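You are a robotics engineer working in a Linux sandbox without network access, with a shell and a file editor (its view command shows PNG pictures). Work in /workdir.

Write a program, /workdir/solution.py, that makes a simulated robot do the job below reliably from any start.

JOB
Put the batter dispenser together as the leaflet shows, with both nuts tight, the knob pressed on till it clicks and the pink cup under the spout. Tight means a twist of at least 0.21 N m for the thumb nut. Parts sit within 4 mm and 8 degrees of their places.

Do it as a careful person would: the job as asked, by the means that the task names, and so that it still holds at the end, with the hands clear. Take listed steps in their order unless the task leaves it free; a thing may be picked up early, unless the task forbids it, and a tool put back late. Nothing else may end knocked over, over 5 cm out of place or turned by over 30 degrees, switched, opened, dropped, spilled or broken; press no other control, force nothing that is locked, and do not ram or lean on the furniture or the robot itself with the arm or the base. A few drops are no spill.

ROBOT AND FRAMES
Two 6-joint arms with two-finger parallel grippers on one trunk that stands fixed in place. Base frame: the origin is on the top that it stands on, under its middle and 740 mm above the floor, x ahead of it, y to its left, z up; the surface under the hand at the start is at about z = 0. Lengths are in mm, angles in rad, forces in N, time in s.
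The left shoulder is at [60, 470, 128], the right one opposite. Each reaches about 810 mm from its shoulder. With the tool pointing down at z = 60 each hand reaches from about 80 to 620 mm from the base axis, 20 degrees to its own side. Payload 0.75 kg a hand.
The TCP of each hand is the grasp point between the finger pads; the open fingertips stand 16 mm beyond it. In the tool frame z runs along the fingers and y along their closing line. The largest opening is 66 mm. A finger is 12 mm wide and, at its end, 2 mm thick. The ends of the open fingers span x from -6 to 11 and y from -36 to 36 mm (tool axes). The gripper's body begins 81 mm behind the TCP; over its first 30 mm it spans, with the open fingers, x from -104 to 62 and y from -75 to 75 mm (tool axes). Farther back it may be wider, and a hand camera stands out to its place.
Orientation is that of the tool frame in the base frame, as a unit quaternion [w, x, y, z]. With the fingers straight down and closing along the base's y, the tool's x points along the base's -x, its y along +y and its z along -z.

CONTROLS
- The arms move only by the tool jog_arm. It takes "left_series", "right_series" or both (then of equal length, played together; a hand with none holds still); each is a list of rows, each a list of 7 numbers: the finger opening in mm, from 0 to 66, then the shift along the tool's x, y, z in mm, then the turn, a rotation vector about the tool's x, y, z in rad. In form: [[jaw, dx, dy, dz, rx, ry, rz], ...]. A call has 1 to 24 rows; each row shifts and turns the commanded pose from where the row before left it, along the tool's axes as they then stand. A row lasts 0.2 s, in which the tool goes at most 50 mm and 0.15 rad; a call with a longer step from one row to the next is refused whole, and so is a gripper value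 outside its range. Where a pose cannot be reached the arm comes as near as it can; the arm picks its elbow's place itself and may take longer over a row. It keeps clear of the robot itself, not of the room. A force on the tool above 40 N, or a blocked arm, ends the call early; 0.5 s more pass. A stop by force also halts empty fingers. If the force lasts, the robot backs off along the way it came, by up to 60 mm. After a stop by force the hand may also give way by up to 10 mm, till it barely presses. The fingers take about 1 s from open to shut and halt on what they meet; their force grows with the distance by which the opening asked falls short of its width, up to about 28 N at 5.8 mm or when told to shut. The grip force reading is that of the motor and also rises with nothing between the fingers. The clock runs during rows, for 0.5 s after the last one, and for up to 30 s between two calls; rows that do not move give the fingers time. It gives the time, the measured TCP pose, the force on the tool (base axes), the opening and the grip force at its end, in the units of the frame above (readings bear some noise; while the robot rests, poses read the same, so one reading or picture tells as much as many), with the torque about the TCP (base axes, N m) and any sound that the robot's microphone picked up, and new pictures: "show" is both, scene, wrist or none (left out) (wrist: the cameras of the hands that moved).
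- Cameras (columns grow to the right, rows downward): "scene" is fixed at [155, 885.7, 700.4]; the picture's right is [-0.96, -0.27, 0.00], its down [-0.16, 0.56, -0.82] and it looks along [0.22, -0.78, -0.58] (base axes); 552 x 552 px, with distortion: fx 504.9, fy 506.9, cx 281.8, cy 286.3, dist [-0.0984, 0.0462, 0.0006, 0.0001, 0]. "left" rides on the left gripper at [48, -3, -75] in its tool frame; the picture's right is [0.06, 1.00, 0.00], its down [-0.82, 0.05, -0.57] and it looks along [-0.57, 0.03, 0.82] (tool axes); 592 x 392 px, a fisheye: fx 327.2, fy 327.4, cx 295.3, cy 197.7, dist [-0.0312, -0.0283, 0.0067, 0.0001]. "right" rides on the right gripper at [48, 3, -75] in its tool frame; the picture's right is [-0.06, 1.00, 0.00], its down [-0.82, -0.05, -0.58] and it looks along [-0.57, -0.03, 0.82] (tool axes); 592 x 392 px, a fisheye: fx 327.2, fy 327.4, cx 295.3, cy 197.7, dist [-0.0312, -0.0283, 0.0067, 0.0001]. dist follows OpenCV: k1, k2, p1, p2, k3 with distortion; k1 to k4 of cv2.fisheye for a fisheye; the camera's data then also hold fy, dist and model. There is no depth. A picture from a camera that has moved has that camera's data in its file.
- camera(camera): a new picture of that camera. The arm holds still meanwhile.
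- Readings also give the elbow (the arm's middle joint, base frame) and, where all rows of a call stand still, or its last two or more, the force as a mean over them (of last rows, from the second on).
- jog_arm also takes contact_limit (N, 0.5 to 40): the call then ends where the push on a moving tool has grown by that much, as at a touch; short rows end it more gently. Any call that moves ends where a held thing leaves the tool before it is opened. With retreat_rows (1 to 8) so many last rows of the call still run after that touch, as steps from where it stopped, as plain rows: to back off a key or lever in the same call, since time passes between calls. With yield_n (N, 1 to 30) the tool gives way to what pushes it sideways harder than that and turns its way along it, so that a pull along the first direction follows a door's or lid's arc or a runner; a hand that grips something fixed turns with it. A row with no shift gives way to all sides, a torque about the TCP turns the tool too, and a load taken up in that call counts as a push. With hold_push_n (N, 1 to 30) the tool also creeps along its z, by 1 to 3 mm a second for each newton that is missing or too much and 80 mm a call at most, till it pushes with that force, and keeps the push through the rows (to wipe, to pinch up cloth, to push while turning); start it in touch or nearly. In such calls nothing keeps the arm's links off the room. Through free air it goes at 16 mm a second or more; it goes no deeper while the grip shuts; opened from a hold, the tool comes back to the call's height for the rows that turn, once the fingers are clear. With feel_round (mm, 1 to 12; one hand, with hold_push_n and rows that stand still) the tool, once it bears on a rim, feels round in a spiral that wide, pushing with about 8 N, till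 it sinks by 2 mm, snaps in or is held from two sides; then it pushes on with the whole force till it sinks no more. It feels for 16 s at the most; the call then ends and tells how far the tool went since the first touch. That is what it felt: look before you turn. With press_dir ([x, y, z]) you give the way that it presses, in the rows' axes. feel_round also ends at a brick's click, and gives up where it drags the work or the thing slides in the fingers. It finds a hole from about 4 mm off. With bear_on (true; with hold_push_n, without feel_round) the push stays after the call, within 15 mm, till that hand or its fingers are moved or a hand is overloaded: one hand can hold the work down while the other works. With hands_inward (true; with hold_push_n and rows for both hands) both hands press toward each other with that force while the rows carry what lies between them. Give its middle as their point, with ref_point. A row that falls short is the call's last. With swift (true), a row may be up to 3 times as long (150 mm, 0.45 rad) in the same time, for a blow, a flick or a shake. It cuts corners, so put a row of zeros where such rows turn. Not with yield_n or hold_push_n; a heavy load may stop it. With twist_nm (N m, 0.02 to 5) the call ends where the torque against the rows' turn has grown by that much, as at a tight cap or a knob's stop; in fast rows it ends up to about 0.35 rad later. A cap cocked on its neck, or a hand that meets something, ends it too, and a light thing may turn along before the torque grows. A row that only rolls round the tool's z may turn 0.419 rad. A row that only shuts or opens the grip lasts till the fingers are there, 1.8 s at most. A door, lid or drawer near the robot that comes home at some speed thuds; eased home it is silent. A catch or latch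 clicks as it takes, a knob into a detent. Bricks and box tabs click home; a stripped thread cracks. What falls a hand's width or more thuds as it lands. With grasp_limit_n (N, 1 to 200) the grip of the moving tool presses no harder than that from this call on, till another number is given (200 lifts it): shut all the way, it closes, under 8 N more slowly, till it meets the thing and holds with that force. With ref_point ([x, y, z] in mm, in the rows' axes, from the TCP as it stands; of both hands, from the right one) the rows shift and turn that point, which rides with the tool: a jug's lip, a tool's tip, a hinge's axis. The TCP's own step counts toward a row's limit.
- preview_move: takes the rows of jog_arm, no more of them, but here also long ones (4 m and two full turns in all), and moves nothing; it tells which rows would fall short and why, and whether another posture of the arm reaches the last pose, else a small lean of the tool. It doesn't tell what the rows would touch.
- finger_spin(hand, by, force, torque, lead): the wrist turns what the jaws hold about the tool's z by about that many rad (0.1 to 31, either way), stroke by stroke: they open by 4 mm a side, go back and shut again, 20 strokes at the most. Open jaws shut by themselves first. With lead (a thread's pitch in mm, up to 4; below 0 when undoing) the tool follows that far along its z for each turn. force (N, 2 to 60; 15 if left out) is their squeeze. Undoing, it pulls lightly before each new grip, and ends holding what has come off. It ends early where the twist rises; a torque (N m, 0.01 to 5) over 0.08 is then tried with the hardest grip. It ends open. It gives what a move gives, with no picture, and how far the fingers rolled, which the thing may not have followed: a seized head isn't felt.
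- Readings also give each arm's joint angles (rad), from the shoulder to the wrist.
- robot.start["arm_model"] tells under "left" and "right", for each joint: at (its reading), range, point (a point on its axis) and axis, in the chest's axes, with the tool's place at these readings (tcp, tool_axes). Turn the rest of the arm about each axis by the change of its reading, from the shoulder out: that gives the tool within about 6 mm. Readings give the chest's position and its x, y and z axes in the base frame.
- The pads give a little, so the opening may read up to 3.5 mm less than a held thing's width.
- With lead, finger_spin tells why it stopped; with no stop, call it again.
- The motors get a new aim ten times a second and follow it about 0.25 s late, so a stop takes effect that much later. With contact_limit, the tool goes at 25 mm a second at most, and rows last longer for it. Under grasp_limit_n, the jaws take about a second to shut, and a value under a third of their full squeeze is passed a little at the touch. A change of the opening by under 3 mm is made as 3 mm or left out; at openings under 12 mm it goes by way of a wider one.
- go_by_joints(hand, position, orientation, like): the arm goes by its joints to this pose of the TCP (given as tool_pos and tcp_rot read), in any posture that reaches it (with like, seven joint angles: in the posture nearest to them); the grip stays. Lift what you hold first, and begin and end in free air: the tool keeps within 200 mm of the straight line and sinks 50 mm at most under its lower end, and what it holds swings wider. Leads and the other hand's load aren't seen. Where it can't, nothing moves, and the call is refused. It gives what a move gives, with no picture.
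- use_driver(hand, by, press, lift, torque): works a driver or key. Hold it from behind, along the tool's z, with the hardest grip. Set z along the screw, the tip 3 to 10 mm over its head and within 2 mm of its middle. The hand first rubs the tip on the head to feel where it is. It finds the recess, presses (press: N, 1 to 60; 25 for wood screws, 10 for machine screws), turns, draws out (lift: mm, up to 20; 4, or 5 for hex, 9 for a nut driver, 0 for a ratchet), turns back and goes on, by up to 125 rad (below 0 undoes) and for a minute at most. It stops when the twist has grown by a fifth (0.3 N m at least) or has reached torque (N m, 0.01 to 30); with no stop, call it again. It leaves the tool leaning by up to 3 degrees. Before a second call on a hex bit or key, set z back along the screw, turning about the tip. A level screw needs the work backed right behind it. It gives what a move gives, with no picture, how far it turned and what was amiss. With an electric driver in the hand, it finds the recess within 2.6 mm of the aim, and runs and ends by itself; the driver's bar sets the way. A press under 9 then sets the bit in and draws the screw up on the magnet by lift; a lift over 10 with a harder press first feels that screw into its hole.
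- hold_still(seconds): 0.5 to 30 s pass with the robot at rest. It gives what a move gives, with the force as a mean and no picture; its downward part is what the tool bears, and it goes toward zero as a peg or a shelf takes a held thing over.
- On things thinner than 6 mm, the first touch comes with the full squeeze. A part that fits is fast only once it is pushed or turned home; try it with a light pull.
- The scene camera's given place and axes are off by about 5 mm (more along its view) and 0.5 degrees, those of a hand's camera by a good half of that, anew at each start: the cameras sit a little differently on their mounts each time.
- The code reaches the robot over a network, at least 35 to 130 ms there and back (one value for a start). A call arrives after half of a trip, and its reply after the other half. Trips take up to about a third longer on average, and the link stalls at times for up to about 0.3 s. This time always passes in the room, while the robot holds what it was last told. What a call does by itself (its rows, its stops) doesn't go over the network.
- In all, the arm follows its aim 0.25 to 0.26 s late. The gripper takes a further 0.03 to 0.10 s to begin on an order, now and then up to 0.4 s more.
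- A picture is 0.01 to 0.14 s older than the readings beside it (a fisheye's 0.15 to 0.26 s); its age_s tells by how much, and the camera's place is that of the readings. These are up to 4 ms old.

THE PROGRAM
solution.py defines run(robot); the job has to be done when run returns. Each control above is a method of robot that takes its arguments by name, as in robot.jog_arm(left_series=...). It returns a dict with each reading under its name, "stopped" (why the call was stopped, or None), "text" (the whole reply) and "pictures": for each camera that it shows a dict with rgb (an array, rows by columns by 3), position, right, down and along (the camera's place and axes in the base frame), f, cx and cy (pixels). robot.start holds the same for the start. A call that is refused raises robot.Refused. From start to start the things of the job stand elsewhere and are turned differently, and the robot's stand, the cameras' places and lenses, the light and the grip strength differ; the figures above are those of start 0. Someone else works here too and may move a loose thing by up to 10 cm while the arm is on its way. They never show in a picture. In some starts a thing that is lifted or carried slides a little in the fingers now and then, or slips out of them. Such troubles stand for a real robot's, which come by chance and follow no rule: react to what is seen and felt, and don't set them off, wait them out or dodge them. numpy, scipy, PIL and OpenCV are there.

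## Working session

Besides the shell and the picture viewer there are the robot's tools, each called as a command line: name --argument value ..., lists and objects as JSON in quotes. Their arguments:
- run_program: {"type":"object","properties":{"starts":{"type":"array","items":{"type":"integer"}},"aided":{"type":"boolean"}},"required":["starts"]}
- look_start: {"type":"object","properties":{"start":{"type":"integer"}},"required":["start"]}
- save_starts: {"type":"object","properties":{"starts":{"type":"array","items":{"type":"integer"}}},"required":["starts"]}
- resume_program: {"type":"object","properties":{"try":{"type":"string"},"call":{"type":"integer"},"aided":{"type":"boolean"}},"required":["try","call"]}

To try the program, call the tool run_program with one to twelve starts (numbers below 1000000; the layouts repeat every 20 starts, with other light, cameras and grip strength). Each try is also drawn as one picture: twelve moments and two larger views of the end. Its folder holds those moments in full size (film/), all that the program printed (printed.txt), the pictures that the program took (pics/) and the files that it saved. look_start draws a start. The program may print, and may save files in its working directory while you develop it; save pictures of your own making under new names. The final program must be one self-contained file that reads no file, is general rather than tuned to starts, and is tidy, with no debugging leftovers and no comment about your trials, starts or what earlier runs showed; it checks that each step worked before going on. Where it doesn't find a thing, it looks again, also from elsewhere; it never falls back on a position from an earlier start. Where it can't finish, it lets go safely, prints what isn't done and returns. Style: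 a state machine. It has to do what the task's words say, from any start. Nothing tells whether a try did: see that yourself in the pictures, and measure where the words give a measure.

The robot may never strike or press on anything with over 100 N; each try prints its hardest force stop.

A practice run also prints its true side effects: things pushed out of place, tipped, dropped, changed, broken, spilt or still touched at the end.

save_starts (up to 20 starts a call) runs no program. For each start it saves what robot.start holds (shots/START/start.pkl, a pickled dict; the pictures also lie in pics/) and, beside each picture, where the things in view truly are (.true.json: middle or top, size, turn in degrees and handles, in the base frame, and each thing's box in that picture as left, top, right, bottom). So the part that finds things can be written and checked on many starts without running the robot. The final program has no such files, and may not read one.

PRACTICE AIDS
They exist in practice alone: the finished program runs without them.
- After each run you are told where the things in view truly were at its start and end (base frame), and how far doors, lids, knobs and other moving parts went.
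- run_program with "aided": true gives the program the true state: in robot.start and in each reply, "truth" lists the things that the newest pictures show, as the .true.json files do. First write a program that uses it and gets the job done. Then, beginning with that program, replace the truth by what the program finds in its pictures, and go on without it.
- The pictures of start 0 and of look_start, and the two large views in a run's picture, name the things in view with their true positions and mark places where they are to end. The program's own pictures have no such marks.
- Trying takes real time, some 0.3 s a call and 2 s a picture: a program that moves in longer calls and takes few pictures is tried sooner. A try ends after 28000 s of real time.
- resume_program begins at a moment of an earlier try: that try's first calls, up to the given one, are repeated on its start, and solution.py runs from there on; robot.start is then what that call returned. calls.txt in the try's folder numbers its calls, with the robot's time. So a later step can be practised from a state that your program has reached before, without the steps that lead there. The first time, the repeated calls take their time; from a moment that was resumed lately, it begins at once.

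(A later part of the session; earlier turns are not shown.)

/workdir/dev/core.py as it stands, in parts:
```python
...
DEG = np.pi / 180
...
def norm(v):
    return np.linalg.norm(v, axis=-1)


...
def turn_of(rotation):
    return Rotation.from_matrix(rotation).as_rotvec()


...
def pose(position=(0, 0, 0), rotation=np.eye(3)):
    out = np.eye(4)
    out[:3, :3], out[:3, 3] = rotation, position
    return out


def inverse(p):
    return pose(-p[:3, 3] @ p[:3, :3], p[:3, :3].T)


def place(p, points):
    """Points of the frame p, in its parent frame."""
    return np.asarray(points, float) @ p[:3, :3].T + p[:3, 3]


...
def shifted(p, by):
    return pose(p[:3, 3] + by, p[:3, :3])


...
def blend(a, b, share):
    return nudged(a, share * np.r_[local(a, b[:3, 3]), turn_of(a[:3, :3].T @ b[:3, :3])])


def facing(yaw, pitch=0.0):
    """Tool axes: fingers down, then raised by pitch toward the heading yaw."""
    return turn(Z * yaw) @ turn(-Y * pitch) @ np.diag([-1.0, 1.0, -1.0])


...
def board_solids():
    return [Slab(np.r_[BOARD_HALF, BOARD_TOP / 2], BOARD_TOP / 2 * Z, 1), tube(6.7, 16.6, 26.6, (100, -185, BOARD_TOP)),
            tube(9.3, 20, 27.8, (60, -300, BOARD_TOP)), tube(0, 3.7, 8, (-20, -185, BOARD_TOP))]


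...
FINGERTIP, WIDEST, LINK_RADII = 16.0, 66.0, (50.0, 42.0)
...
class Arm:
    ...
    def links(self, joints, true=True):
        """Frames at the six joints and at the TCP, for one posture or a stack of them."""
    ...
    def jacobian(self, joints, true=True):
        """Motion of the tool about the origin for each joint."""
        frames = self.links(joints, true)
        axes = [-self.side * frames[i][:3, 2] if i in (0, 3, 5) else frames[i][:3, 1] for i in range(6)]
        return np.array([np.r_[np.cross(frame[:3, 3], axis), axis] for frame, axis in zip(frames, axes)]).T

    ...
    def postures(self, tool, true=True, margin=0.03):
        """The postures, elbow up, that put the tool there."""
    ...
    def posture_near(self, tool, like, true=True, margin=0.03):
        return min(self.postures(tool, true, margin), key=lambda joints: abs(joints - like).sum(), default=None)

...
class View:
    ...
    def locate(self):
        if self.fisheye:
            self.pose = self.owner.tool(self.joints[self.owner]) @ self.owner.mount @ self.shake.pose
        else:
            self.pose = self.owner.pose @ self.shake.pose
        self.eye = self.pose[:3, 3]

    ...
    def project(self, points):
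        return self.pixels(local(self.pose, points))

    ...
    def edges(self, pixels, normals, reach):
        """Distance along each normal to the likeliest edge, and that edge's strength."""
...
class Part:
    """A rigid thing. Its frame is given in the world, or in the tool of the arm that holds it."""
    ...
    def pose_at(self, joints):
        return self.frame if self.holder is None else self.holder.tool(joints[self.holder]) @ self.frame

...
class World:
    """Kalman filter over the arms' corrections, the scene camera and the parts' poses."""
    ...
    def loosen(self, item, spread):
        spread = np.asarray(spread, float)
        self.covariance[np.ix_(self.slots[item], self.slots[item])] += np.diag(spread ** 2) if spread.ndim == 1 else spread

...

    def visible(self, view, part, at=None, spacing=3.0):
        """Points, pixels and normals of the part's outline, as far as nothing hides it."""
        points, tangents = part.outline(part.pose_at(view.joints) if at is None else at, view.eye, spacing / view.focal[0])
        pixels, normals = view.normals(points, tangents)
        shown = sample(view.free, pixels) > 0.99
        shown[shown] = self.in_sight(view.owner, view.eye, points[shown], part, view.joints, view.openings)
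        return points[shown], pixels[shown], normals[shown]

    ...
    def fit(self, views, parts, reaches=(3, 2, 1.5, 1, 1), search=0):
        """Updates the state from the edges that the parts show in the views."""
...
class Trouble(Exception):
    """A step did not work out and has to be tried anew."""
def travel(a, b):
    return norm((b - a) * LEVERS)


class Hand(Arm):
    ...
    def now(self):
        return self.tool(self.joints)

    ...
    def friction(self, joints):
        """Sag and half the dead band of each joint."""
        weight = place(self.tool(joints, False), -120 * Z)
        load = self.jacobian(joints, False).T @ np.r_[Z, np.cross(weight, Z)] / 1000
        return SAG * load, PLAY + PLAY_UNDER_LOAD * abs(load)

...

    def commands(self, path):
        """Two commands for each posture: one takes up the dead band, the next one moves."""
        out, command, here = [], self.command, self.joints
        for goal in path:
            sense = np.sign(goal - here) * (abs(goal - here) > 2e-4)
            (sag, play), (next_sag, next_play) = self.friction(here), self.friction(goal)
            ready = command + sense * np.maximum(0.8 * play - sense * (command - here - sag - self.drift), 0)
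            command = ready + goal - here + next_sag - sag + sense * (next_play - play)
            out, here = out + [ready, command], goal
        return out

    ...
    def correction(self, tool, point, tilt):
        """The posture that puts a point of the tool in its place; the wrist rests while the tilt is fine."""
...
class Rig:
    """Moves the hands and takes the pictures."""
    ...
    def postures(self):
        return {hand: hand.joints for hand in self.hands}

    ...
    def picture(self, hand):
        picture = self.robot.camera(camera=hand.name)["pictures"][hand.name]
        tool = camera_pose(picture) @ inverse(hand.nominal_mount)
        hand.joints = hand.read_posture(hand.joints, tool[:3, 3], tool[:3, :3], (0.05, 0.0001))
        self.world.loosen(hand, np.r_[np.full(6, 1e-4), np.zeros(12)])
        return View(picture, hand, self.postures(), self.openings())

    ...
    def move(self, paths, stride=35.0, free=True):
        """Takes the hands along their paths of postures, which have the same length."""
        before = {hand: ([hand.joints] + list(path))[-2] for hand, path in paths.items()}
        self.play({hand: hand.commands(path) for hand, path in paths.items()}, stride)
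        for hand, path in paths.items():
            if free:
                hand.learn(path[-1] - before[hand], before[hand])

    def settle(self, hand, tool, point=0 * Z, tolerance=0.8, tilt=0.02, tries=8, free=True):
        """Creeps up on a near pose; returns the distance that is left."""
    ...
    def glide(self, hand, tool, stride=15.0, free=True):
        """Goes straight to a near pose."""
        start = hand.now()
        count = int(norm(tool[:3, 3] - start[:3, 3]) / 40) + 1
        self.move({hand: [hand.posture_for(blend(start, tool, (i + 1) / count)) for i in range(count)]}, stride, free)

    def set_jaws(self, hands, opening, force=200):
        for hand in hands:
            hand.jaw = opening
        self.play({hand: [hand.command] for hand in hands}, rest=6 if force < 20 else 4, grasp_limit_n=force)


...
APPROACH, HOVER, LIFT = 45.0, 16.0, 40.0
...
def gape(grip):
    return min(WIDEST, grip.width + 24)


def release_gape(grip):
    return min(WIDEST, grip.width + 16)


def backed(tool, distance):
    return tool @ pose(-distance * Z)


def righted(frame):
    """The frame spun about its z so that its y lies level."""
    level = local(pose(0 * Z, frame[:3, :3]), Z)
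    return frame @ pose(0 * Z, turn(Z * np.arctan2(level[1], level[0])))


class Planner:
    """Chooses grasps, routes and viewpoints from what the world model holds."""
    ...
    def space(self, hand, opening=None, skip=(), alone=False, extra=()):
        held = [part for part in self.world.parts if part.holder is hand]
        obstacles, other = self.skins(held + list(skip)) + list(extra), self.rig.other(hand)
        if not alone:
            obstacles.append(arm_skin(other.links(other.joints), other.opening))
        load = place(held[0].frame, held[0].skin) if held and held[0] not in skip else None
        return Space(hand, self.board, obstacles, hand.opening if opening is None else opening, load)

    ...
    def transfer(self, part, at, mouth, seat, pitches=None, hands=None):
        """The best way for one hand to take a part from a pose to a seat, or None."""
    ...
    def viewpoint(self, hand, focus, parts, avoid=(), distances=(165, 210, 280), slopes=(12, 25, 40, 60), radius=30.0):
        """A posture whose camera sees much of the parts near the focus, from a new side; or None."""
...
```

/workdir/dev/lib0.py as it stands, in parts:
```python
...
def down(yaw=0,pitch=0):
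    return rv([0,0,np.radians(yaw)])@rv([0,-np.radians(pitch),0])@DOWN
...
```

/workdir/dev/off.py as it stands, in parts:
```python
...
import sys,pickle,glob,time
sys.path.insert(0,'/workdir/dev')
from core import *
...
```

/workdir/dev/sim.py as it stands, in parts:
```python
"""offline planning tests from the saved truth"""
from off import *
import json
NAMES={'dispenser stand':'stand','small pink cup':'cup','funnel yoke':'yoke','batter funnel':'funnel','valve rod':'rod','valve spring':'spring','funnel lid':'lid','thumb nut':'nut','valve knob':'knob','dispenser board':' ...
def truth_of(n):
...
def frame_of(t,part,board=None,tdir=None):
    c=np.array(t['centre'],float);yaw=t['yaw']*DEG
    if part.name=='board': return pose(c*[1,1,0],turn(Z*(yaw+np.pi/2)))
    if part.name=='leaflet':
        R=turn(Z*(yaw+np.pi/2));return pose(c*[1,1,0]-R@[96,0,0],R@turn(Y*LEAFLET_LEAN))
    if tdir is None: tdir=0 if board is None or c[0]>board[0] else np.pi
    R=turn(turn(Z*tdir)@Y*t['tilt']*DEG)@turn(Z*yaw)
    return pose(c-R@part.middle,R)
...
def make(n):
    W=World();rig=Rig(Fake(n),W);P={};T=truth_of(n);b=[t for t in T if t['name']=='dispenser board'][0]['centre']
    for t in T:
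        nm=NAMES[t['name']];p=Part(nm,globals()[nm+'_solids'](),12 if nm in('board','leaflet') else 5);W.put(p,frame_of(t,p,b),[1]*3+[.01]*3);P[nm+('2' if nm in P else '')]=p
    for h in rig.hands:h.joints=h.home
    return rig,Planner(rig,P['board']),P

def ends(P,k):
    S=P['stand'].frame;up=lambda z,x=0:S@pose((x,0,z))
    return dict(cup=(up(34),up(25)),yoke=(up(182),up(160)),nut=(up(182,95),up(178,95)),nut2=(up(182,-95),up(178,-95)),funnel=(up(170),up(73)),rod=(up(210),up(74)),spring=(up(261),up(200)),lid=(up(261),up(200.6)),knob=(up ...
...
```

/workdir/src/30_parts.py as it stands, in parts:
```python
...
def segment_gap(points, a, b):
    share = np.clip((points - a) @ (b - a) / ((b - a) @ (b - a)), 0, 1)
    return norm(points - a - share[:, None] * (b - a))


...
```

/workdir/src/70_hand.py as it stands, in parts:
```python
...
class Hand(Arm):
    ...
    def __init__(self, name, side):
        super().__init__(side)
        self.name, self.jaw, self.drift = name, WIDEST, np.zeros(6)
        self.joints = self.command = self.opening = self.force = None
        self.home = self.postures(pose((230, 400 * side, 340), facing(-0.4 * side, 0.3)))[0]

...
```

```bash
cd /workdir; python3 - <<'E'
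s=open('/workdir/src/60_world.py').read()
s=s.replace('''    def visible(self''','''    def snapshot(self):
        return self.covariance.copy(), list(self.parts), {item: dict(vars(item)) for item in self.slots}

    def restore(self, snapshot, views=()):
        covariance, self.parts, fields = snapshot
        self.covariance[:len(covariance), :len(covariance)] = covariance
        for item, values in fields.items():
            vars(item).update(values)
        for view in views:
            view.locate()

    def visible(self''')
open('/workdir/src/60_world.py','w').write(s)
s=open('/workdir/src/70_hand.py').read()
s=s.replace('''    def commands(self''','''    def strain(self, point):
        """How far the command of a point of the tool lies beyond what the dead bands explain."""
        slack, play = self.slack(), self.friction(self.joints)[1]
        motion = self.jacobian(self.joints) @ (slack - np.clip(slack, -play, play))
        return motion[:3] + np.cross(motion[3:], place(self.now(), point))

    def commands(self''')
open('/workdir/src/70_hand.py','w').write(s)
E
cat > src/86_skills.py <<'E'
# ----------------------------------------------------------------------------- skills

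def spread(across, up, tilt, spin=0.0):
    return np.array([across, across, up, tilt, tilt, spin]) + 1e-4


class Worker:
    """Looks at parts, takes them and sets them down."""

    def __init__(self, robot):
        self.world = World()
        self.rig = Rig(robot, self.world)
        self.board = Part("board", board_solids(), 12)
        self.planner = Planner(self.rig, self.board)

    def go(self, hand, goal, jaw=None):
        """Travels to a posture, sending the other hand home if it is in the way."""
        jaw, other = hand.jaw if jaw is None else jaw, self.rig.other(hand)
        route = self.planner.space(hand, max(jaw, hand.opening)).route(hand.joints, goal)
        if route is None and travel(other.joints, other.home) > 40 and goal is not hand.home:
            self.park(other)
            route = self.planner.space(hand, max(jaw, hand.opening)).route(hand.joints, goal)
        if route is None:
            raise Trouble("no free route for the %s hand" % hand.name)
        hand.jaw = jaw
        self.rig.move({hand: route})

    def reach(self, hand, tool, jaw=None):
        goal = min(hand.postures(tool), key=discomfort, default=None)
        if goal is None:
            raise Trouble("a pose is out of reach")
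        self.go(hand, goal, jaw)

    def park(self, hand):
        if travel(hand.joints, hand.home) > 40:
            self.go(hand, hand.home)

    def watch(self, hand, focus, parts, avoid=(), **options):
        """Takes a free hand to where it sees the parts well; tells whether there is such a place."""
        joints = self.planner.viewpoint(hand, focus, parts, avoid, **options)
        if joints is not None:
            self.go(hand, joints, WIDEST)
        return joints is not None

    def follow(self, views, parts, near, far=None):
        """Refits parts that may have moved a little, or else by more; tells whether the first one is seen."""
        for doubt, search in ((near, 0), (far, 24)):
            if doubt is not None:
                saved = self.world.snapshot()
                for part, share in zip(parts, [1.0] + [0.3] * len(parts)):
                    self.world.loosen(part, share * doubt)
                self.world.fit(views, parts, (4, 3, 2, 1.5, 1, 1) if search else (2.5, 1.5, 1, 1), search)
                support, count = self.world.support(views, parts[0])
                log("   follow", parts[0].name, search, round(support, 2), count, [round(self.world.support([v], p)[0], 2) for p in parts for v in views])
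                debug_views(self, views, parts)
                if support > 0.55 and count > 12:
                    return True
                self.world.restore(saved, views)
        return False

    def take(self, part, hand, hold, lift=LIFT):
        grip, rig = part.grip, self.rig
        self.park(rig.other(hand))
        self.reach(hand, backed(part.frame @ hold, APPROACH), gape(grip))
        if not self.follow([rig.picture(hand)], [part], spread(1, 0.3, 0.005, 0.005), spread(12, 0.5, 0.01, 0.1)):
            raise Trouble("the %s is not where it was" % part.name)
        tool = part.frame @ hold
        rig.settle(hand, backed(tool, 30), tolerance=2, tries=4)
        rig.glide(hand, backed(tool, 5))
        miss = rig.settle(hand, tool, grip.depth * Z)
        rig.set_jaws([hand], 0, grip.force)
        log("   grip miss %.1f opening %.1f" % (miss, hand.opening))
        if not grip.width - 6 < hand.opening < grip.width + 4:
            self.let_go(hand, gape(grip))
            raise Trouble("the fingers missed the %s" % part.name)
        frame = inverse(hand.now()) @ part.frame
        self.world.put(part, shifted(frame, -Y * (frame @ hold)[1, 3]), spread(0.5, 0.5, 0.01, 0.01), hand)
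        rig.glide(hand, shifted(hand.now(), lift * Z))
        self.follow([rig.picture(hand)], [part], spread(1.5, 1.5, 0.05, 0.01), spread(4, 4, 0.15, 0.05))
        log("   in hand", describe(part.frame @ hold))

    def let_go(self, hand, opening, back=APPROACH):
        """Opens the fingers and draws them back."""
        for part in self.world.parts:
            if part.holder is hand:
                self.world.put(part, hand.now() @ part.frame, spread(1, 1, 0.02, 0.01))
        self.rig.set_jaws([hand], opening)
        for distance in (back, 0.75 * back, 0.5 * back):
            if hand.posture_near(backed(hand.now(), distance), hand.joints, margin=0.05) is not None:
                self.rig.glide(hand, backed(hand.now(), distance), 10)
                break

    def lower(self, part, mouth, seat, beyond=3.0):
        """Lowers a held part from mouth to seat till it bears; returns the height that is left."""
        hand = part.holder
        foot, span = part.frame[:3, 3], max(mouth[2, 3] - seat[2, 3], 1.0)
        for _ in range(60):
            height = place(hand.now(), foot)[2] - seat[2, 3]
            push = -hand.strain(foot)[2]
            at = blend(seat, mouth, np.clip(height / span, 0, 1))
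            log("     lower h %.1f push %.1f off" % (height, push), (place(hand.now(), foot) - at[:3, 3])[:2], hand.force)
            if push > 5 or height < 0.5 - beyond:
                break
            step = np.clip(min(span - height, height - 4) / 1.5, 2, 15)
            at = blend(seat, mouth, np.clip((height - step) / span, 0, 1))
            at[2, 3] = seat[2, 3] + height - step
            self.rig.move({hand: [hand.correction(at @ inverse(part.frame), foot, 0.04)]}, 10, free=False)
        return height

    def line_up(self, part, mates, mouth):
        """Brings a held part right over the pose that mouth() gives, under the eyes of both hands."""
        hand, rig = part.holder, self.rig
        other = rig.other(hand)
        self.reach(hand, shifted(mouth(), HOVER * Z) @ inverse(part.frame))
        eye = place(hand.now(), hand.mount[:3, 3])
        eyes = [hand] + [other] * self.watch(other, mouth()[:3, 3] + 8 * Z, [part] + mates, [eye], radius=max(part.reach, 25))
        for height in (7.0, 2.0):
            views = [rig.picture(each) for each in eyes]
            if not self.follow(views, [part] + mates, spread(1, 1, 0.03, 0.01), spread(4, 4, 0.15, 0.05)):
                raise Trouble("the %s has slipped" % part.name)
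            miss = rig.settle(hand, shifted(mouth(), height * Z) @ inverse(part.frame), part.frame[:3, 3], 0.5, 0.012, 10)
            log("   lined up miss %.2f" % miss, describe(inverse(mouth()) @ hand.now() @ part.frame))
        return eyes


E
cat > dev/debug.py <<'E'
import os,pickle,time
np.set_printoptions(precision=1,suppress=True,linewidth=200)
_T0=time.time();_N=[0]
def log(*a):
    with open('log.txt','a') as f: print('%4d %4.0f'%(_N[0],time.time()-_T0),*a,file=f)
def describe(p): return '%s %s deg'%(p[:3,3],turn_of(p[:3,:3])/DEG)
_K=[0]
def debug_views(w,views,parts):
    ims=[]
    for v in views:
        p=parts[0];at=p.pose_at(v.joints);c=place(at,p.middle);s=float(np.clip(norm(v.eye-c)/327*400/(2.3*p.reach+25),0.8,3))
        im=cv2.resize((255*(v.rgb[...,::-1]/255.)**0.65).astype(np.uint8),None,fx=s,fy=s,interpolation=cv2.INTER_CUBIC)
        for q in parts:
            P,uv,n=w.world.visible(v,q)
            if len(P):
                r,g=v.edges(uv,n,1);ok=(abs(r)<0.9)&(g>3)
                for u,o in zip((uv+.5)*s-.5,ok): cv2.circle(im,tuple(int(x) for x in np.round(u*16)),14,(0,255,0) if o else (0,0,255),-1,cv2.LINE_AA,4)
        x,y=np.clip(v.project(c),0,[592,392])*s;pad=cv2.copyMakeBorder(im,200,200,200,200,0);o=pad[int(y):int(y)+400,int(x):int(x)+400]
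        o=np.ascontiguousarray(o[::-1,::-1] if v.fisheye else o);cv2.putText(o,'%d %s %s'%(_N[0],p.name,getattr(v.owner,'name','scene')),(4,16),0,0.55,(0,255,255),1);ims.append(o)
    os.makedirs('dbg',exist_ok=True)
    for o in ims[:4]: cv2.imwrite('dbg/%03d_%04d.jpg'%(_K[0],_N[0]),o);_K[0]+=1
class Spy:
    """counts calls, keeps the newest truth, logs odd texts"""
    def __init__(s,robot): s.robot=robot;s.start=robot.start;s.Refused=robot.Refused;s.truth=robot.start.get('truth')
    def __getattr__(s,name):
        if name.startswith('__'): raise AttributeError(name)
        f=getattr(s.robot,name)
        def call(**kw):
            _N[0]+=1;r=f(**kw)
            if r.get('truth'): s.truth=r['truth']
            extra=[l for l in r['text'].split('\n') if not l.startswith(('time_s','left_','right_','chest','truth')) and l.strip()]
            if name!='camera' and (extra or r.get('stopped')): log('  <%s>'%name,r.get('stopped'),' | '.join(extra)[:500])
            return r
        return call
def truth_line(w,*names):
    T=getattr(w.rig.robot,'truth',None) or []
    for t in T:
        if any(n in t['name'].split()[-1] for n in names): log('   TRUTH',t['name'],t.get('centre'),t.get('yaw'),t.get('tilt'),t.get('foot_top_z'))
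E
cat > dev/build.sh <<'E'
#!/bin/bash
cd /workdir; cat src/*.py dev/debug.py > dev/core.py
E
cat > solution.py <<'E'
import sys;sys.path.insert(0,'/workdir/dev')
from core import *
import core
from sim import truth_of,frame_of,NAMES
import os,re
def survey(w,n):
    P={};T=truth_of(n);b=[t for t in T if t['name']=='dispenser board'][0]['centre']
    for t in T:
        nm=NAMES[t['name']];p=w.board if nm=='board' else Part(nm,getattr(core,nm+'_solids')(),12 if nm=='leaflet' else 5)
        w.world.put(p,frame_of(t,p,b),spread(2,.2,.002,.01));P[nm+('2' if nm in P else '')]=p
    V=[]
    for h in w.rig.hands: w.park(h)
    for h in w.rig.hands:
        for x,y,z,yaw,pitch in((230,250,330,-10,-15),(280,120,330,-60,-10),(380,170,310,-110,5),(230,80,300,-30,15),(330,330,290,-85,25)):
            w.reach(h,pose((x,y*h.side,z),facing(yaw*h.side*DEG,pitch*DEG)));V.append(w.rig.picture(h))
        w.park(h)
    w.world.fit(V,[P['stand']],(4,3,2),30);w.world.fit(V,list(P.values()),(3,2,1.5,1))
    for k,p in P.items(): log(k,p.frame[:3,3],w.world.support(V,p))
    return P
def put(w,P,k,mates,ends,beyond=3):
    p=P[k];m,e=ends()
    if k!='yoke':p.frame=righted(p.frame)
    plan=w.planner.transfer(p,p.frame,m,e);log(k,plan.hand.name,plan.cost)
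    w.take(p,plan.hand,plan.hold)
    eyes=w.line_up(p,mates,lambda:ends()[0]@plan.spin);m,e=ends()
    h=w.lower(p,m@plan.spin,e@plan.spin,beyond);log('left',h)
    return plan,eyes
def run(robot):
    n=int(re.search(r'start(\d+)',os.getcwd()).group(1))
    w=Worker(Spy(robot));P=survey(w,n);S=P['stand'];up=lambda z,x=0:S.frame@pose((x,0,z))
    for k,ends in(('cup',lambda:(up(33),up(25))),('yoke',lambda:(up(181),up(160)))):
        plan,eyes=put(w,P,k,[S],ends);w.let_go(plan.hand,release_gape(P[k].grip))
        w.follow([w.rig.picture(h) for h in eyes],[P[k],S],spread(2,2,.03,.02));log(describe(inverse(S.frame)@P[k].frame));truth_line(w,k,'stand')
    w.rig.robot=None;pickle.dump((w,P,core._N[0]),open('state.pkl','wb'))
E
sed -i 's/^from off import \*/from core import *\nimport sys,pickle,glob,time/' dev/sim.py
dev/build.sh
```

```text
(no output)
```

run_program --starts '[14]' --aided true

```text
start 14: the program crashed; ended at 7 s after 2 calls; force stops 0; side effects: none; picture: runs/008_start14/film.png
truly, at the start (base frame, mm): dispenser stand middle [281.0, -22.0, 103.0], turned -90.0 degrees; small pink cup middle [408.0, -90.0, 27.0], turned -168.0 degrees; funnel yoke middle [301.0, 263.0, 28.0], turned 0.0 degrees; batter funnel middle [450.0, -338.0, 80.0], turned -39.0 degrees; valve rod middle [416.0, -207.0, 105.0], turned -90.0 degrees; valve spring middle [411.0, 16.0, 26.0], turned 103.0 degrees; funnel lid middle [229.0, -250.0, 27.0], turned 28.0 degrees; thumb nut middle [119.0, 159.0, 9.0], turned 144.0 degrees; thumb nut middle [396.0, 153.0, 21.0], turned 5.0 degrees; valve knob middle [349.0, 146.0, 25.0], turned -170.0 degrees; dispenser board middle [316.0, -22.0, 20.0], turned -90.0 degrees; dispenser leaflet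 middle [594.0, 285.0, 133.0], turned -89.0 degrees
truly, at the end (base frame, mm): dispenser stand middle [281.0, -22.0, 103.0], turned -90.0 degrees; small pink cup middle [408.0, -90.0, 27.0], turned -168.0 degrees; funnel yoke middle [301.0, 263.0, 28.0], turned 0.0 degrees; batter funnel middle [450.0, -338.0, 80.0], turned -39.0 degrees; valve rod middle [416.0, -207.0, 105.0], turned -90.0 degrees; valve spring middle [411.0, 16.0, 26.0], turned 103.0 degrees; funnel lid middle [229.0, -250.0, 27.0], turned 28.0 degrees; thumb nut middle [119.0, 159.0, 9.0], turned 144.0 degrees; thumb nut middle [396.0, 153.0, 21.0], turned 5.0 degrees; valve knob middle [349.0, 146.0, 25.0], turned -170.0 degrees; steamer cloth middle [423.0, -585.0, 27.0], its own corners [[345.0, -532.0, 3.0], [312.0, -637.0, 2.0], [456.0, -656.0, 0.0], [450.0, -447.0, 47.0]], 25% lying open
Traceback (most recent call last):
  File "solution.py", line 30, in run
    w=Worker(Spy(robot));P=survey(w,n);S=P['stand'];up=lambda z,x=0:S.frame@pose((x,0,z))
                           ~~~~~~^^^^^
  File "solution.py", line 15, in survey
    w.reach(h,pose((x,y*h.side,z),facing(yaw*h.side*DEG,pitch*DEG)));V.append(w.rig.picture(h))
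    ~~~~~~~^^^^^^^^^^^^^^^^^^^^^^^^^^^^^^^^^^^^^^^^^^^^^^^^^^^^^^^^^
  File "/workdir/dev/core.py", line 1346, in reach
    self.go(hand, goal, jaw)
    ~~~~~~~^^^^^^^^^^^^^^^^^
  File "/workdir/dev/core.py", line 1338, in go
    raise Trouble("no free route for the %s hand" % hand.name)
core.Trouble: no free route for the left hand
```

```bash
cd /workdir/dev; python3 - <<'E'
from sim import *
rig,pl,P=make(14);h=rig.left;sp=pl.space(h)
print(sp.gap(h.home),h.home)
for x,y,z,yaw,pitch in((230,250,330,-10,-15),(280,120,330,-60,-10),(380,170,310,-110,5),(230,80,300,-30,15),(330,330,290,-85,25)):
    q=h.postures(pose((x,y,z),facing(yaw*DEG,pitch*DEG)));print(q,[sp.gap(j) for j in q])
    for j in q:
        fr=h.links(j);print('  ',segment_gap(place(fr[6],BOX_EDGES),fr[2][:3,3],fr[3][:3,3]).min(),norm((fr[3]-fr[1])[:2,3]))
t=time.time()
for i in range(100):sp.gap(q[0])
print(time.time()-t,len(sp.points))
E
```

```text
-50.0 [ 0.4 -0.7  1.8  0.   1.7 -0. ]
[array([ 0.8, -0.1,  1.4,  0.2,  2.1,  0.7])] [50.0]
   45.43971798434137 318.22449962757145
[] []
[array([ 0.7,  0.3,  0.8,  0.1,  1.9, -1.2])] [50.0]
   44.562747654354425 432.0780559733052
[array([ 1.2,  0.1,  1.2, -0.2,  1.6,  0.7]), array([ 1.2,  0.1,  1.2,  3. , -1.6, -2.5])] [50.0, 50.0]
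   45.4862616621766 385.03223680570164
   45.48626166217662 385.03223680570164
[array([ 0.2, -0.3,  1.7,  0.4,  1.6, -1.2]), array([ 0.2, -0.3,  1.7, -2.7, -1.6,  1.9])] [50.0, 50.0]
   45.48626166217667 268.4951658318139
   45.486261662176595 268.4951658318139
0.0764455795288086 15126
```

```bash
cd /workdir; sed -i 's/pose((230, 400 \* side, 340), facing(-0.4 \* side, 0.3))/pose((290, 380 * side, 330), facing(-0.37 * side, 0.2))/' src/70_hand.py; sed -i 's/(280,120,330,-60,-10)/(280,150,310,-60,0)/' solution.py; dev/build.sh; cd dev; python3 - <<'E'
from sim import *
for n in(14,2,9):
  rig,pl,P=make(n)
  for h in rig.hands:
    sp=pl.space(h);print(sp.gap(h.home),h.home,[[sp.gap(j) for j in h.postures(pose((x,y*h.side,z),facing(yaw*h.side*DEG,pitch*DEG)))] for x,y,z,yaw,pitch in((230,250,330,-10,-15),(280,150,310,-60,0),(380,170,310,-110,5),(230,80,300,-30,15),(330,330,290,-85,25))])
E
```

```text
50.0 [ 0.4 -0.4  1.7 -0.   1.7  0. ] [[50.0], [50.0], [50.0], [50.0, 50.0], [50.0, 50.0]]
50.0 [ 0.4 -0.4  1.7 -0.   1.7  0. ] [[50.0], [50.0], [50.0], [50.0, 50.0], [50.0, 50.0]]
50.0 [ 0.4 -0.4  1.7 -0.   1.7  0. ] [[50.0], [50.0], [50.0], [50.0, 50.0], [50.0, 50.0]]
50.0 [ 0.4 -0.4  1.7 -0.   1.7  0. ] [[50.0], [50.0], [50.0], [50.0, 50.0], [50.0, 50.0]]
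50.0 [ 0.4 -0.4  1.7 -0.   1.7  0. ] [[50.0], [50.0], [50.0], [50.0, 50.0], [50.0, 50.0]]
50.0 [ 0.4 -0.4  1.7 -0.   1.7  0. ] [[50.0], [50.0], [50.0], [50.0, 50.0], [50.0, 50.0]]
```

run_program --starts '[14]' --aided true

```text
start 14: the program ran to its end; ended at 165 s after 112 calls; force stops 0; side effects: none; picture: runs/009_start14/film.png
truly, at the start (base frame, mm): dispenser stand middle [281.0, -22.0, 103.0], turned -90.0 degrees; small pink cup middle [408.0, -90.0, 27.0], turned -168.0 degrees; funnel yoke middle [301.0, 263.0, 28.0], turned 0.0 degrees; batter funnel middle [450.0, -338.0, 80.0], turned -39.0 degrees; valve rod middle [416.0, -207.0, 105.0], turned -90.0 degrees; valve spring middle [411.0, 16.0, 26.0], turned 103.0 degrees; funnel lid middle [229.0, -250.0, 27.0], turned 28.0 degrees; thumb nut middle [119.0, 159.0, 9.0], turned 144.0 degrees; thumb nut middle [396.0, 153.0, 21.0], turned 5.0 degrees; valve knob middle [349.0, 146.0, 25.0], turned -170.0 degrees; dispenser board middle [316.0, -22.0, 20.0], turned -90.0 degrees; dispenser leaflet middle [594.0, 285.0, 133.0], turned -89.0 degrees
truly, at the end (base frame, mm): dispenser stand middle [281.0, -22.0, 103.0], turned -90.0 degrees; small pink cup middle [282.0, -21.0, 53.0], turned -150.0 degrees; funnel yoke middle [281.0, -22.0, 176.0], turned -90.0 degrees; batter funnel middle [450.0, -338.0, 80.0], turned -39.0 degrees; valve rod middle [416.0, -207.0, 105.0], turned -90.0 degrees; valve spring middle [411.0, 16.0, 26.0], turned 103.0 degrees; funnel lid middle [229.0, -250.0, 27.0], turned 28.0 degrees; thumb nut middle [119.0, 159.0, 9.0], turned 144.0 degrees; thumb nut middle [396.0, 153.0, 21.0], turned 5.0 degrees; valve knob middle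 [349.0, 146.0, 25.0], turned -170.0 degrees; dispenser board middle [316.0, -22.0, 20.0], turned -90.0 degrees
```

```bash
cd /workdir; cat $(ls -d runs/*/ | tail -1)log.txt | cut -c1-220
```

```text
   1    1   <jog_arm> None left joints allow a turn about the tool's z of: [2.967, -2.967]
   2    2   <jog_arm> None right joints allow a turn about the tool's z of: [2.967, -2.967]
   3    2   <jog_arm> None left joints allow a turn about the tool's z of: [3.665, -2.269]
   5    4   <jog_arm> None left joints allow a turn about the tool's z of: [2.967, -3.142]
   7    5   <jog_arm> None left joints allow a turn about the tool's z of: [1.745, -4.189]
   9    7   <jog_arm> None left joints allow a turn about the tool's z of: [3.665, -2.269]
  11    8   <jog_arm> None left joints allow a turn about the tool's z of: [1.745, -4.189]
  13   10   <jog_arm> None left joints allow a turn about the tool's z of: [2.967, -2.967]
  14   10   <jog_arm> None right joints allow a turn about the tool's z of: [2.269, -3.665]
  16   12   <jog_arm> None right joints allow a turn about the tool's z of: [3.142, -2.967]
  18   13   <jog_arm> None right joints allow a turn about the tool's z of: [4.189, -1.745]
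  20   15   <jog_arm> None right joints allow a turn about the tool's z of: [2.269, -3.665]
  22   16   <jog_arm> None right joints allow a turn about the tool's z of: [4.189, -1.745]
  24   18   <jog_arm> None right joints allow a turn about the tool's z of: [2.967, -2.967]
  24   21 stand [281.  -22.2   9.5] (np.float64(0.7906856403622251), 3865)
  24   21 cup [408.3 -89.8  11.8] (np.float64(0.6191369606003753), 1066)
  24   21 yoke [300.  263.7  23.4] (np.float64(0.8280207561156412), 1349)
  24   21 funnel [ 450.6 -338.7   12.4] (np.float64(0.7759484609878311), 1397)
  24   21 rod [ 416.7 -207.4   12. ] (np.float64(0.7986798679867987), 909)
  24   21 spring [411.5  16.1  12. ] (np.float64(0.8215767634854771), 241)
  24   21 lid [ 228.8 -250.6   11.8] (np.float64(0.6957831325301205), 664)
  24   21 nut [118.3 158.7   0.4] (np.float64(0.5422535211267606), 284)
  24   21 nut2 [395.8 153.7  12.3] (np.float64(0.6885964912280702), 456)
  24   21 knob [348.7 146.5  12.3] (np.float64(0.6895161290322581), 496)
  24   21 board [315.7 -22.7  -0.6] (np.float64(0.8212844036697248), 2725)
  24   21 leaflet [500.3 283.5   0.3] (np.float64(0.8298192771084337), 664)
  24   22 cup right 0.2538615661551162
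  25   24   <jog_arm> None right joints allow a turn about the tool's z of: [2.967, -3.142]
  26   24    follow cup 0 0.38 333 [np.float64(0.38)]
  26   24    follow cup 24 0.89 332 [np.float64(0.89)]
  27   25   <jog_arm> None right joints allow a turn about the tool's z of: [2.967, -3.142]
  28   25   <jog_arm> None right joints allow a turn about the tool's z of: [2.967, -3.142]
  29   25   <jog_arm> None right joints allow a turn about the tool's z of: [2.967, -3.142]
  30   26   <jog_arm> None right joints allow a turn about the tool's z of: [2.967, -3.142]
  31   26   <jog_arm> None right joints allow a turn about the tool's z of: [2.967, -3.142]
  32   27   <jog_arm> None right joints allow a turn about the tool's z of: [2.967, -3.142]
  33   27   <jog_arm> None right joints allow a turn about the tool's z of: [2.967, -3.142]
  34   28   <jog_arm> None right joints allow a turn about the tool's z of: [2.967, -3.142]
  34   28    grip miss 0.5 opening 44.5
  35   29   <jog_arm> None right joints allow a turn about the tool's z of: [2.967, -3.142]
  36   29    follow cup 0 0.78 366 [np.float64(0.78)]
  36   29    in hand [1.5 0.3 0. ] [-0.4  0.4  0.1] deg
  37   30   <jog_arm> None right joints allow a turn about the tool's z of: [2.967, -3.142]
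  38   33   <jog_arm> None left joints allow a turn about the tool's z of: [4.189, -1.745]
  40   34    follow cup 0 0.67 465 [np.float64(0.76), np.float64(0.33), np.float64(0.38), np.float64(0.74)]
  41   35   <jog_arm> None right joints allow a turn about the tool's z of: [2.967, -3.142]
  42   35   <jog_arm> None right joints allow a turn about the tool's z of: [2.967, -2.967]
  43   36   <jog_arm> None right joints allow a turn about the tool's z of: [2.967, -2.967]
  44   36   <jog_arm> None right joints allow a turn about the tool's z of: [2.967, -2.967]
  45   37   <jog_arm> None right joints allow a turn about the tool's z of: [2.967, -2.967]
  46   37   <jog_arm> None right joints allow a turn about the tool's z of: [2.967, -2.967]
  47   38   <jog_arm> None right joints allow a turn about the tool's z of: [2.967, -2.967]
  48   39   <jog_arm> None right joints allow a turn about the tool's z of: [2.967, -2.967]
  48   39    lined up miss 0.24 [-0.  -0.   7.2] [0.2 0.4 0.3] deg
  50   40    follow cup 0 0.67 462 [np.float64(0.75), np.float64(0.37), np.float64(0.41), np.float64(0.84)]
  51   41   <jog_arm> None right joints allow a turn about the tool's z of: [2.967, -2.967]
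  52   42   <jog_arm> None right joints allow a turn about the tool's z of: [2.967, -3.142]
  53   42   <jog_arm> None right joints allow a turn about the tool's z of: [2.967, -3.142]
  54   43   <jog_arm> None right joints allow a turn about the tool's z of: [2.967, -3.142]
  55   43   <jog_arm> None right joints allow a turn about the tool's z of: [2.967, -3.142]
  55   43    lined up miss 0.14 [ 0.1 -0.1  2. ] [-0.3  0.1  0.4] deg
  55   43      lower h 10.0 push -0.0 off [0.  0.1] [1.5 1.  0.8]
  56   43   <jog_arm> None right joints allow a turn about the tool's z of: [2.967, -3.142]
  56   43      lower h 9.8 push 1.8 off [-0.2  0.3] [-1.  -2.1  1.4]
  57   44   <jog_arm> None right joints allow a turn about the tool's z of: [2.967, -3.142]
  57   44      lower h 8.6 push 2.8 off [-0.3  0.5] [-1.5 -4.5 -0.2]
  58   44   <jog_arm> None right joints allow a turn about the tool's z of: [2.967, -3.142]
  58   44      lower h 6.7 push 2.9 off [-0.2  0.1] [-1.2 -2.8 -0.3]
  59   45   <jog_arm> None right joints allow a turn about the tool's z of: [2.967, -3.142]
  59   45      lower h 6.3 push 4.3 off [-0.2  0.1] [-4.2 -5.5  1.8]
  60   46   <jog_arm> None right joints allow a turn about the tool's z of: [2.967, -3.142]
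  60   46      lower h 6.0 push 6.2 off [-0.6  0.2] [-3.6 -3.7  4.9]
  60   46 left 5.998952727945394
  61   47   <jog_arm> None right joints allow a turn about the tool's z of: [2.967, -3.142]
  62   48   <jog_arm> None right joints allow a turn about the tool's z of: [2.967, -2.967]
  64   49    follow cup 0 0.43 516 [np.float64(0.37), np.float64(0.54), np.float64(0.69), np.float64(0.7)]
  64   49 [-0.2 -0.6 31. ] [   0.6    0.2 -149.6] deg
  64   49    TRUTH dispenser stand [281.0, -22.0, 103.0] -90.0 0 [12.0, 193.0]
  64   49    TRUTH small pink cup [282.0, -21.0, 53.0] -150.0 0 [38.0, 68.0]
  64   49 yoke left 0.3371763002433629
  65   50   <jog_arm> None right joints allow a turn about the tool's z of: [2.967, -2.967]
  66   51   <jog_arm> None left joints allow a turn about the tool's z of: [4.189, -1.92]
  67   52    follow yoke 0 0.96 451 [np.float64(0.96)]
  68   52   <jog_arm> None left joints allow a turn about the tool's z of: [4.189, -1.92]
  69   52   <jog_arm> None left joints allow a turn about the tool's z of: [4.189, -1.92]
  70   53   <jog_arm> None left joints allow a turn about the tool's z of: [4.189, -1.92]
  71   53   <jog_arm> None left joints allow a turn about the tool's z of: [4.189, -1.92]
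  72   54   <jog_arm> None left joints allow a turn about the tool's z of: [4.189, -1.92]
  73   54   <jog_arm> None left joints allow a turn about the tool's z of: [4.189, -1.92]
  74   54   <jog_arm> None left joints allow a turn about the tool's z of: [4.189, -1.92]
  75   55   <jog_arm> None left joints allow a turn about the tool's z of: [4.189, -1.92]
  76   55   <jog_arm> None left joints allow a turn about the tool's z of: [4.189, -1.92]
  77   55   <jog_arm> None left joints allow a turn about the tool's z of: [4.189, -1.92]
  78   56   <jog_arm> None left joints allow a turn about the tool's z of: [4.189, -1.92]
  78   56    grip miss 0.9 opening 13.2
  79   57   <jog_arm> None left joints allow a turn about the tool's z of: [4.014, -1.92]
  80   58    follow yoke 0 0.95 386 [np.float64(0.95)]
  80   58    in hand [ 1.4  0.5 -0.2] [ 0.3 -0.5 -0. ] deg
  81   61   <jog_arm> None left joints allow a turn about the tool's z of: [2.618, -3.316]
  82   62   <jog_arm> None right joints allow a turn about the tool's z of: [4.189, -1.745]
  84   64    follow yoke 0 0.9 837 [np.float64(0.93), np.float64(0.88), np.float64(0.96), np.float64(0.9)]
  85   65   <jog_arm> None left joints allow a turn about the tool's z of: [2.618, -3.316]
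  86   65   <jog_arm> None left joints allow a turn about the tool's z of: [2.618, -3.316]
  87   66   <jog_arm> None left joints allow a turn about the tool's z of: [2.618, -3.316]
  88   66   <jog_arm> None left joints allow a turn about the tool's z of: [2.618, -3.316]
  89   67   <jog_arm> None left joints allow a turn about the tool's z of: [2.618, -3.316]
  90   67   <jog_arm> None left joints allow a turn about the tool's z of: [2.618, -3.316]
  90   67    lined up miss 0.28 [ 0.1 -0.2  7.1] [-0.2  0.   0. ] deg
  92   69    follow yoke 0 0.9 826 [np.float64(0.91), np.float64(0.89), np.float64(0.91), np.float64(0.9)]
  93   69   <jog_arm> None left joints allow a turn about the tool's z of: [2.618, -3.316]
  94   70   <jog_arm> None left joints allow a turn about the tool's z of: [2.618, -3.316]
  95   70   <jog_arm> None left joints allow a turn about the tool's z of: [2.618, -3.316]
  96   71   <jog_arm> None left joints allow a turn about the tool's z of: [2.618, -3.316]
  97   71   <jog_arm> None left joints allow a turn about the tool's z of: [2.618, -3.316]
  98   72   <jog_arm> None left joints allow a turn about the tool's z of: [2.618, -3.316]
  98   72    lined up miss 0.37 [0.2 0.3 2. ] [-0.2 -0.4  0.1] deg
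  98   72      lower h 23.0 push -0.0 off [ 0.3 -0.2] [ 2.  -7.7  1. ]
  99   72   <jog_arm> None left joints allow a turn about the tool's z of: [2.618, -3.316]
  99   72      lower h 20.2 push 0.0 off [-1.3 -0.4] [-0.4  1.1 -1.2]
 100   73   <jog_arm> None left joints allow a turn about the tool's z of: [2.618, -3.316]
 100   73      lower h 20.2 push 0.9 off [0.5 0.9] [-0.3  0.2  0.6]
 101   74   <jog_arm> None left joints allow a turn about the tool's z of: [2.618, -3.316]
 101   74      lower h 19.9 push 3.1 off [-1.1  0.2] [-0.8  3.5 -0.9]
 102   74   <jog_arm> None left joints allow a turn about the tool's z of: [2.618, -3.316]
 102   74      lower h 19.9 push 3.3 off [-0.4 -0.3] [-3.1  8.3 -1.1]
 103   75   <jog_arm> None left joints allow a turn about the tool's z of: [2.618, -3.316]
 103   75      lower h 18.2 push 5.0 off [-0.  -0.6] [0.6 0.9 7.7]
 104   76   <jog_arm> None left joints allow a turn about the tool's z of: [2.618, -3.316]
 104   76      lower h 11.2 push 0.0 off [0.  0.5] [ 0.7 -1.3  0.8]
 105   76   <jog_arm> None left joints allow a turn about the tool's z of: [2.618, -3.316]
 105   76      lower h 7.5 push 4.6 off [-0.   0.8] [ 2.9 -1.   1.4]
 106   77   <jog_arm> None left joints allow a turn about the tool's z of: [2.618, -3.316]
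 106   77      lower h 2.2 push 2.1 off [-0.2  0.8] [-1.4  6.8 -3.3]
 107   78   <jog_arm> None left joints allow a turn about the tool's z of: [2.618, -3.316]
 107   78      lower h 1.4 push 3.3 off [-0.   0.5] [-0.6  6.5 -0.8]
 108   79   <jog_arm> None left joints allow a turn about the tool's z of: [2.618, -3.316]
 108   79      lower h 1.3 push 5.3 off [0.1 0.3] [-2.5  9.7 -0.4]
 108   79 left 1.2763142355282469
 109   79   <jog_arm> None left joints allow a turn about the tool's z of: [2.618, -3.316]
 110   80   <jog_arm> None left joints allow a turn about the tool's z of: [2.618, -3.316]
 112   81    follow yoke 0 0.93 876 [np.float64(0.96), np.float64(0.89), np.float64(0.87), np.float64(0.89)]
 112   81 [ -0.4  -0.1 159.8] [0.1 0.  0.3] deg
 112   81    TRUTH dispenser stand [281.0, -22.0, 103.0] -90.0 0 [12.0, 193.0]
 112   81    TRUTH funnel yoke [281.0, -22.0, 176.0] -90.0 0 [172.0, 180.0]
```

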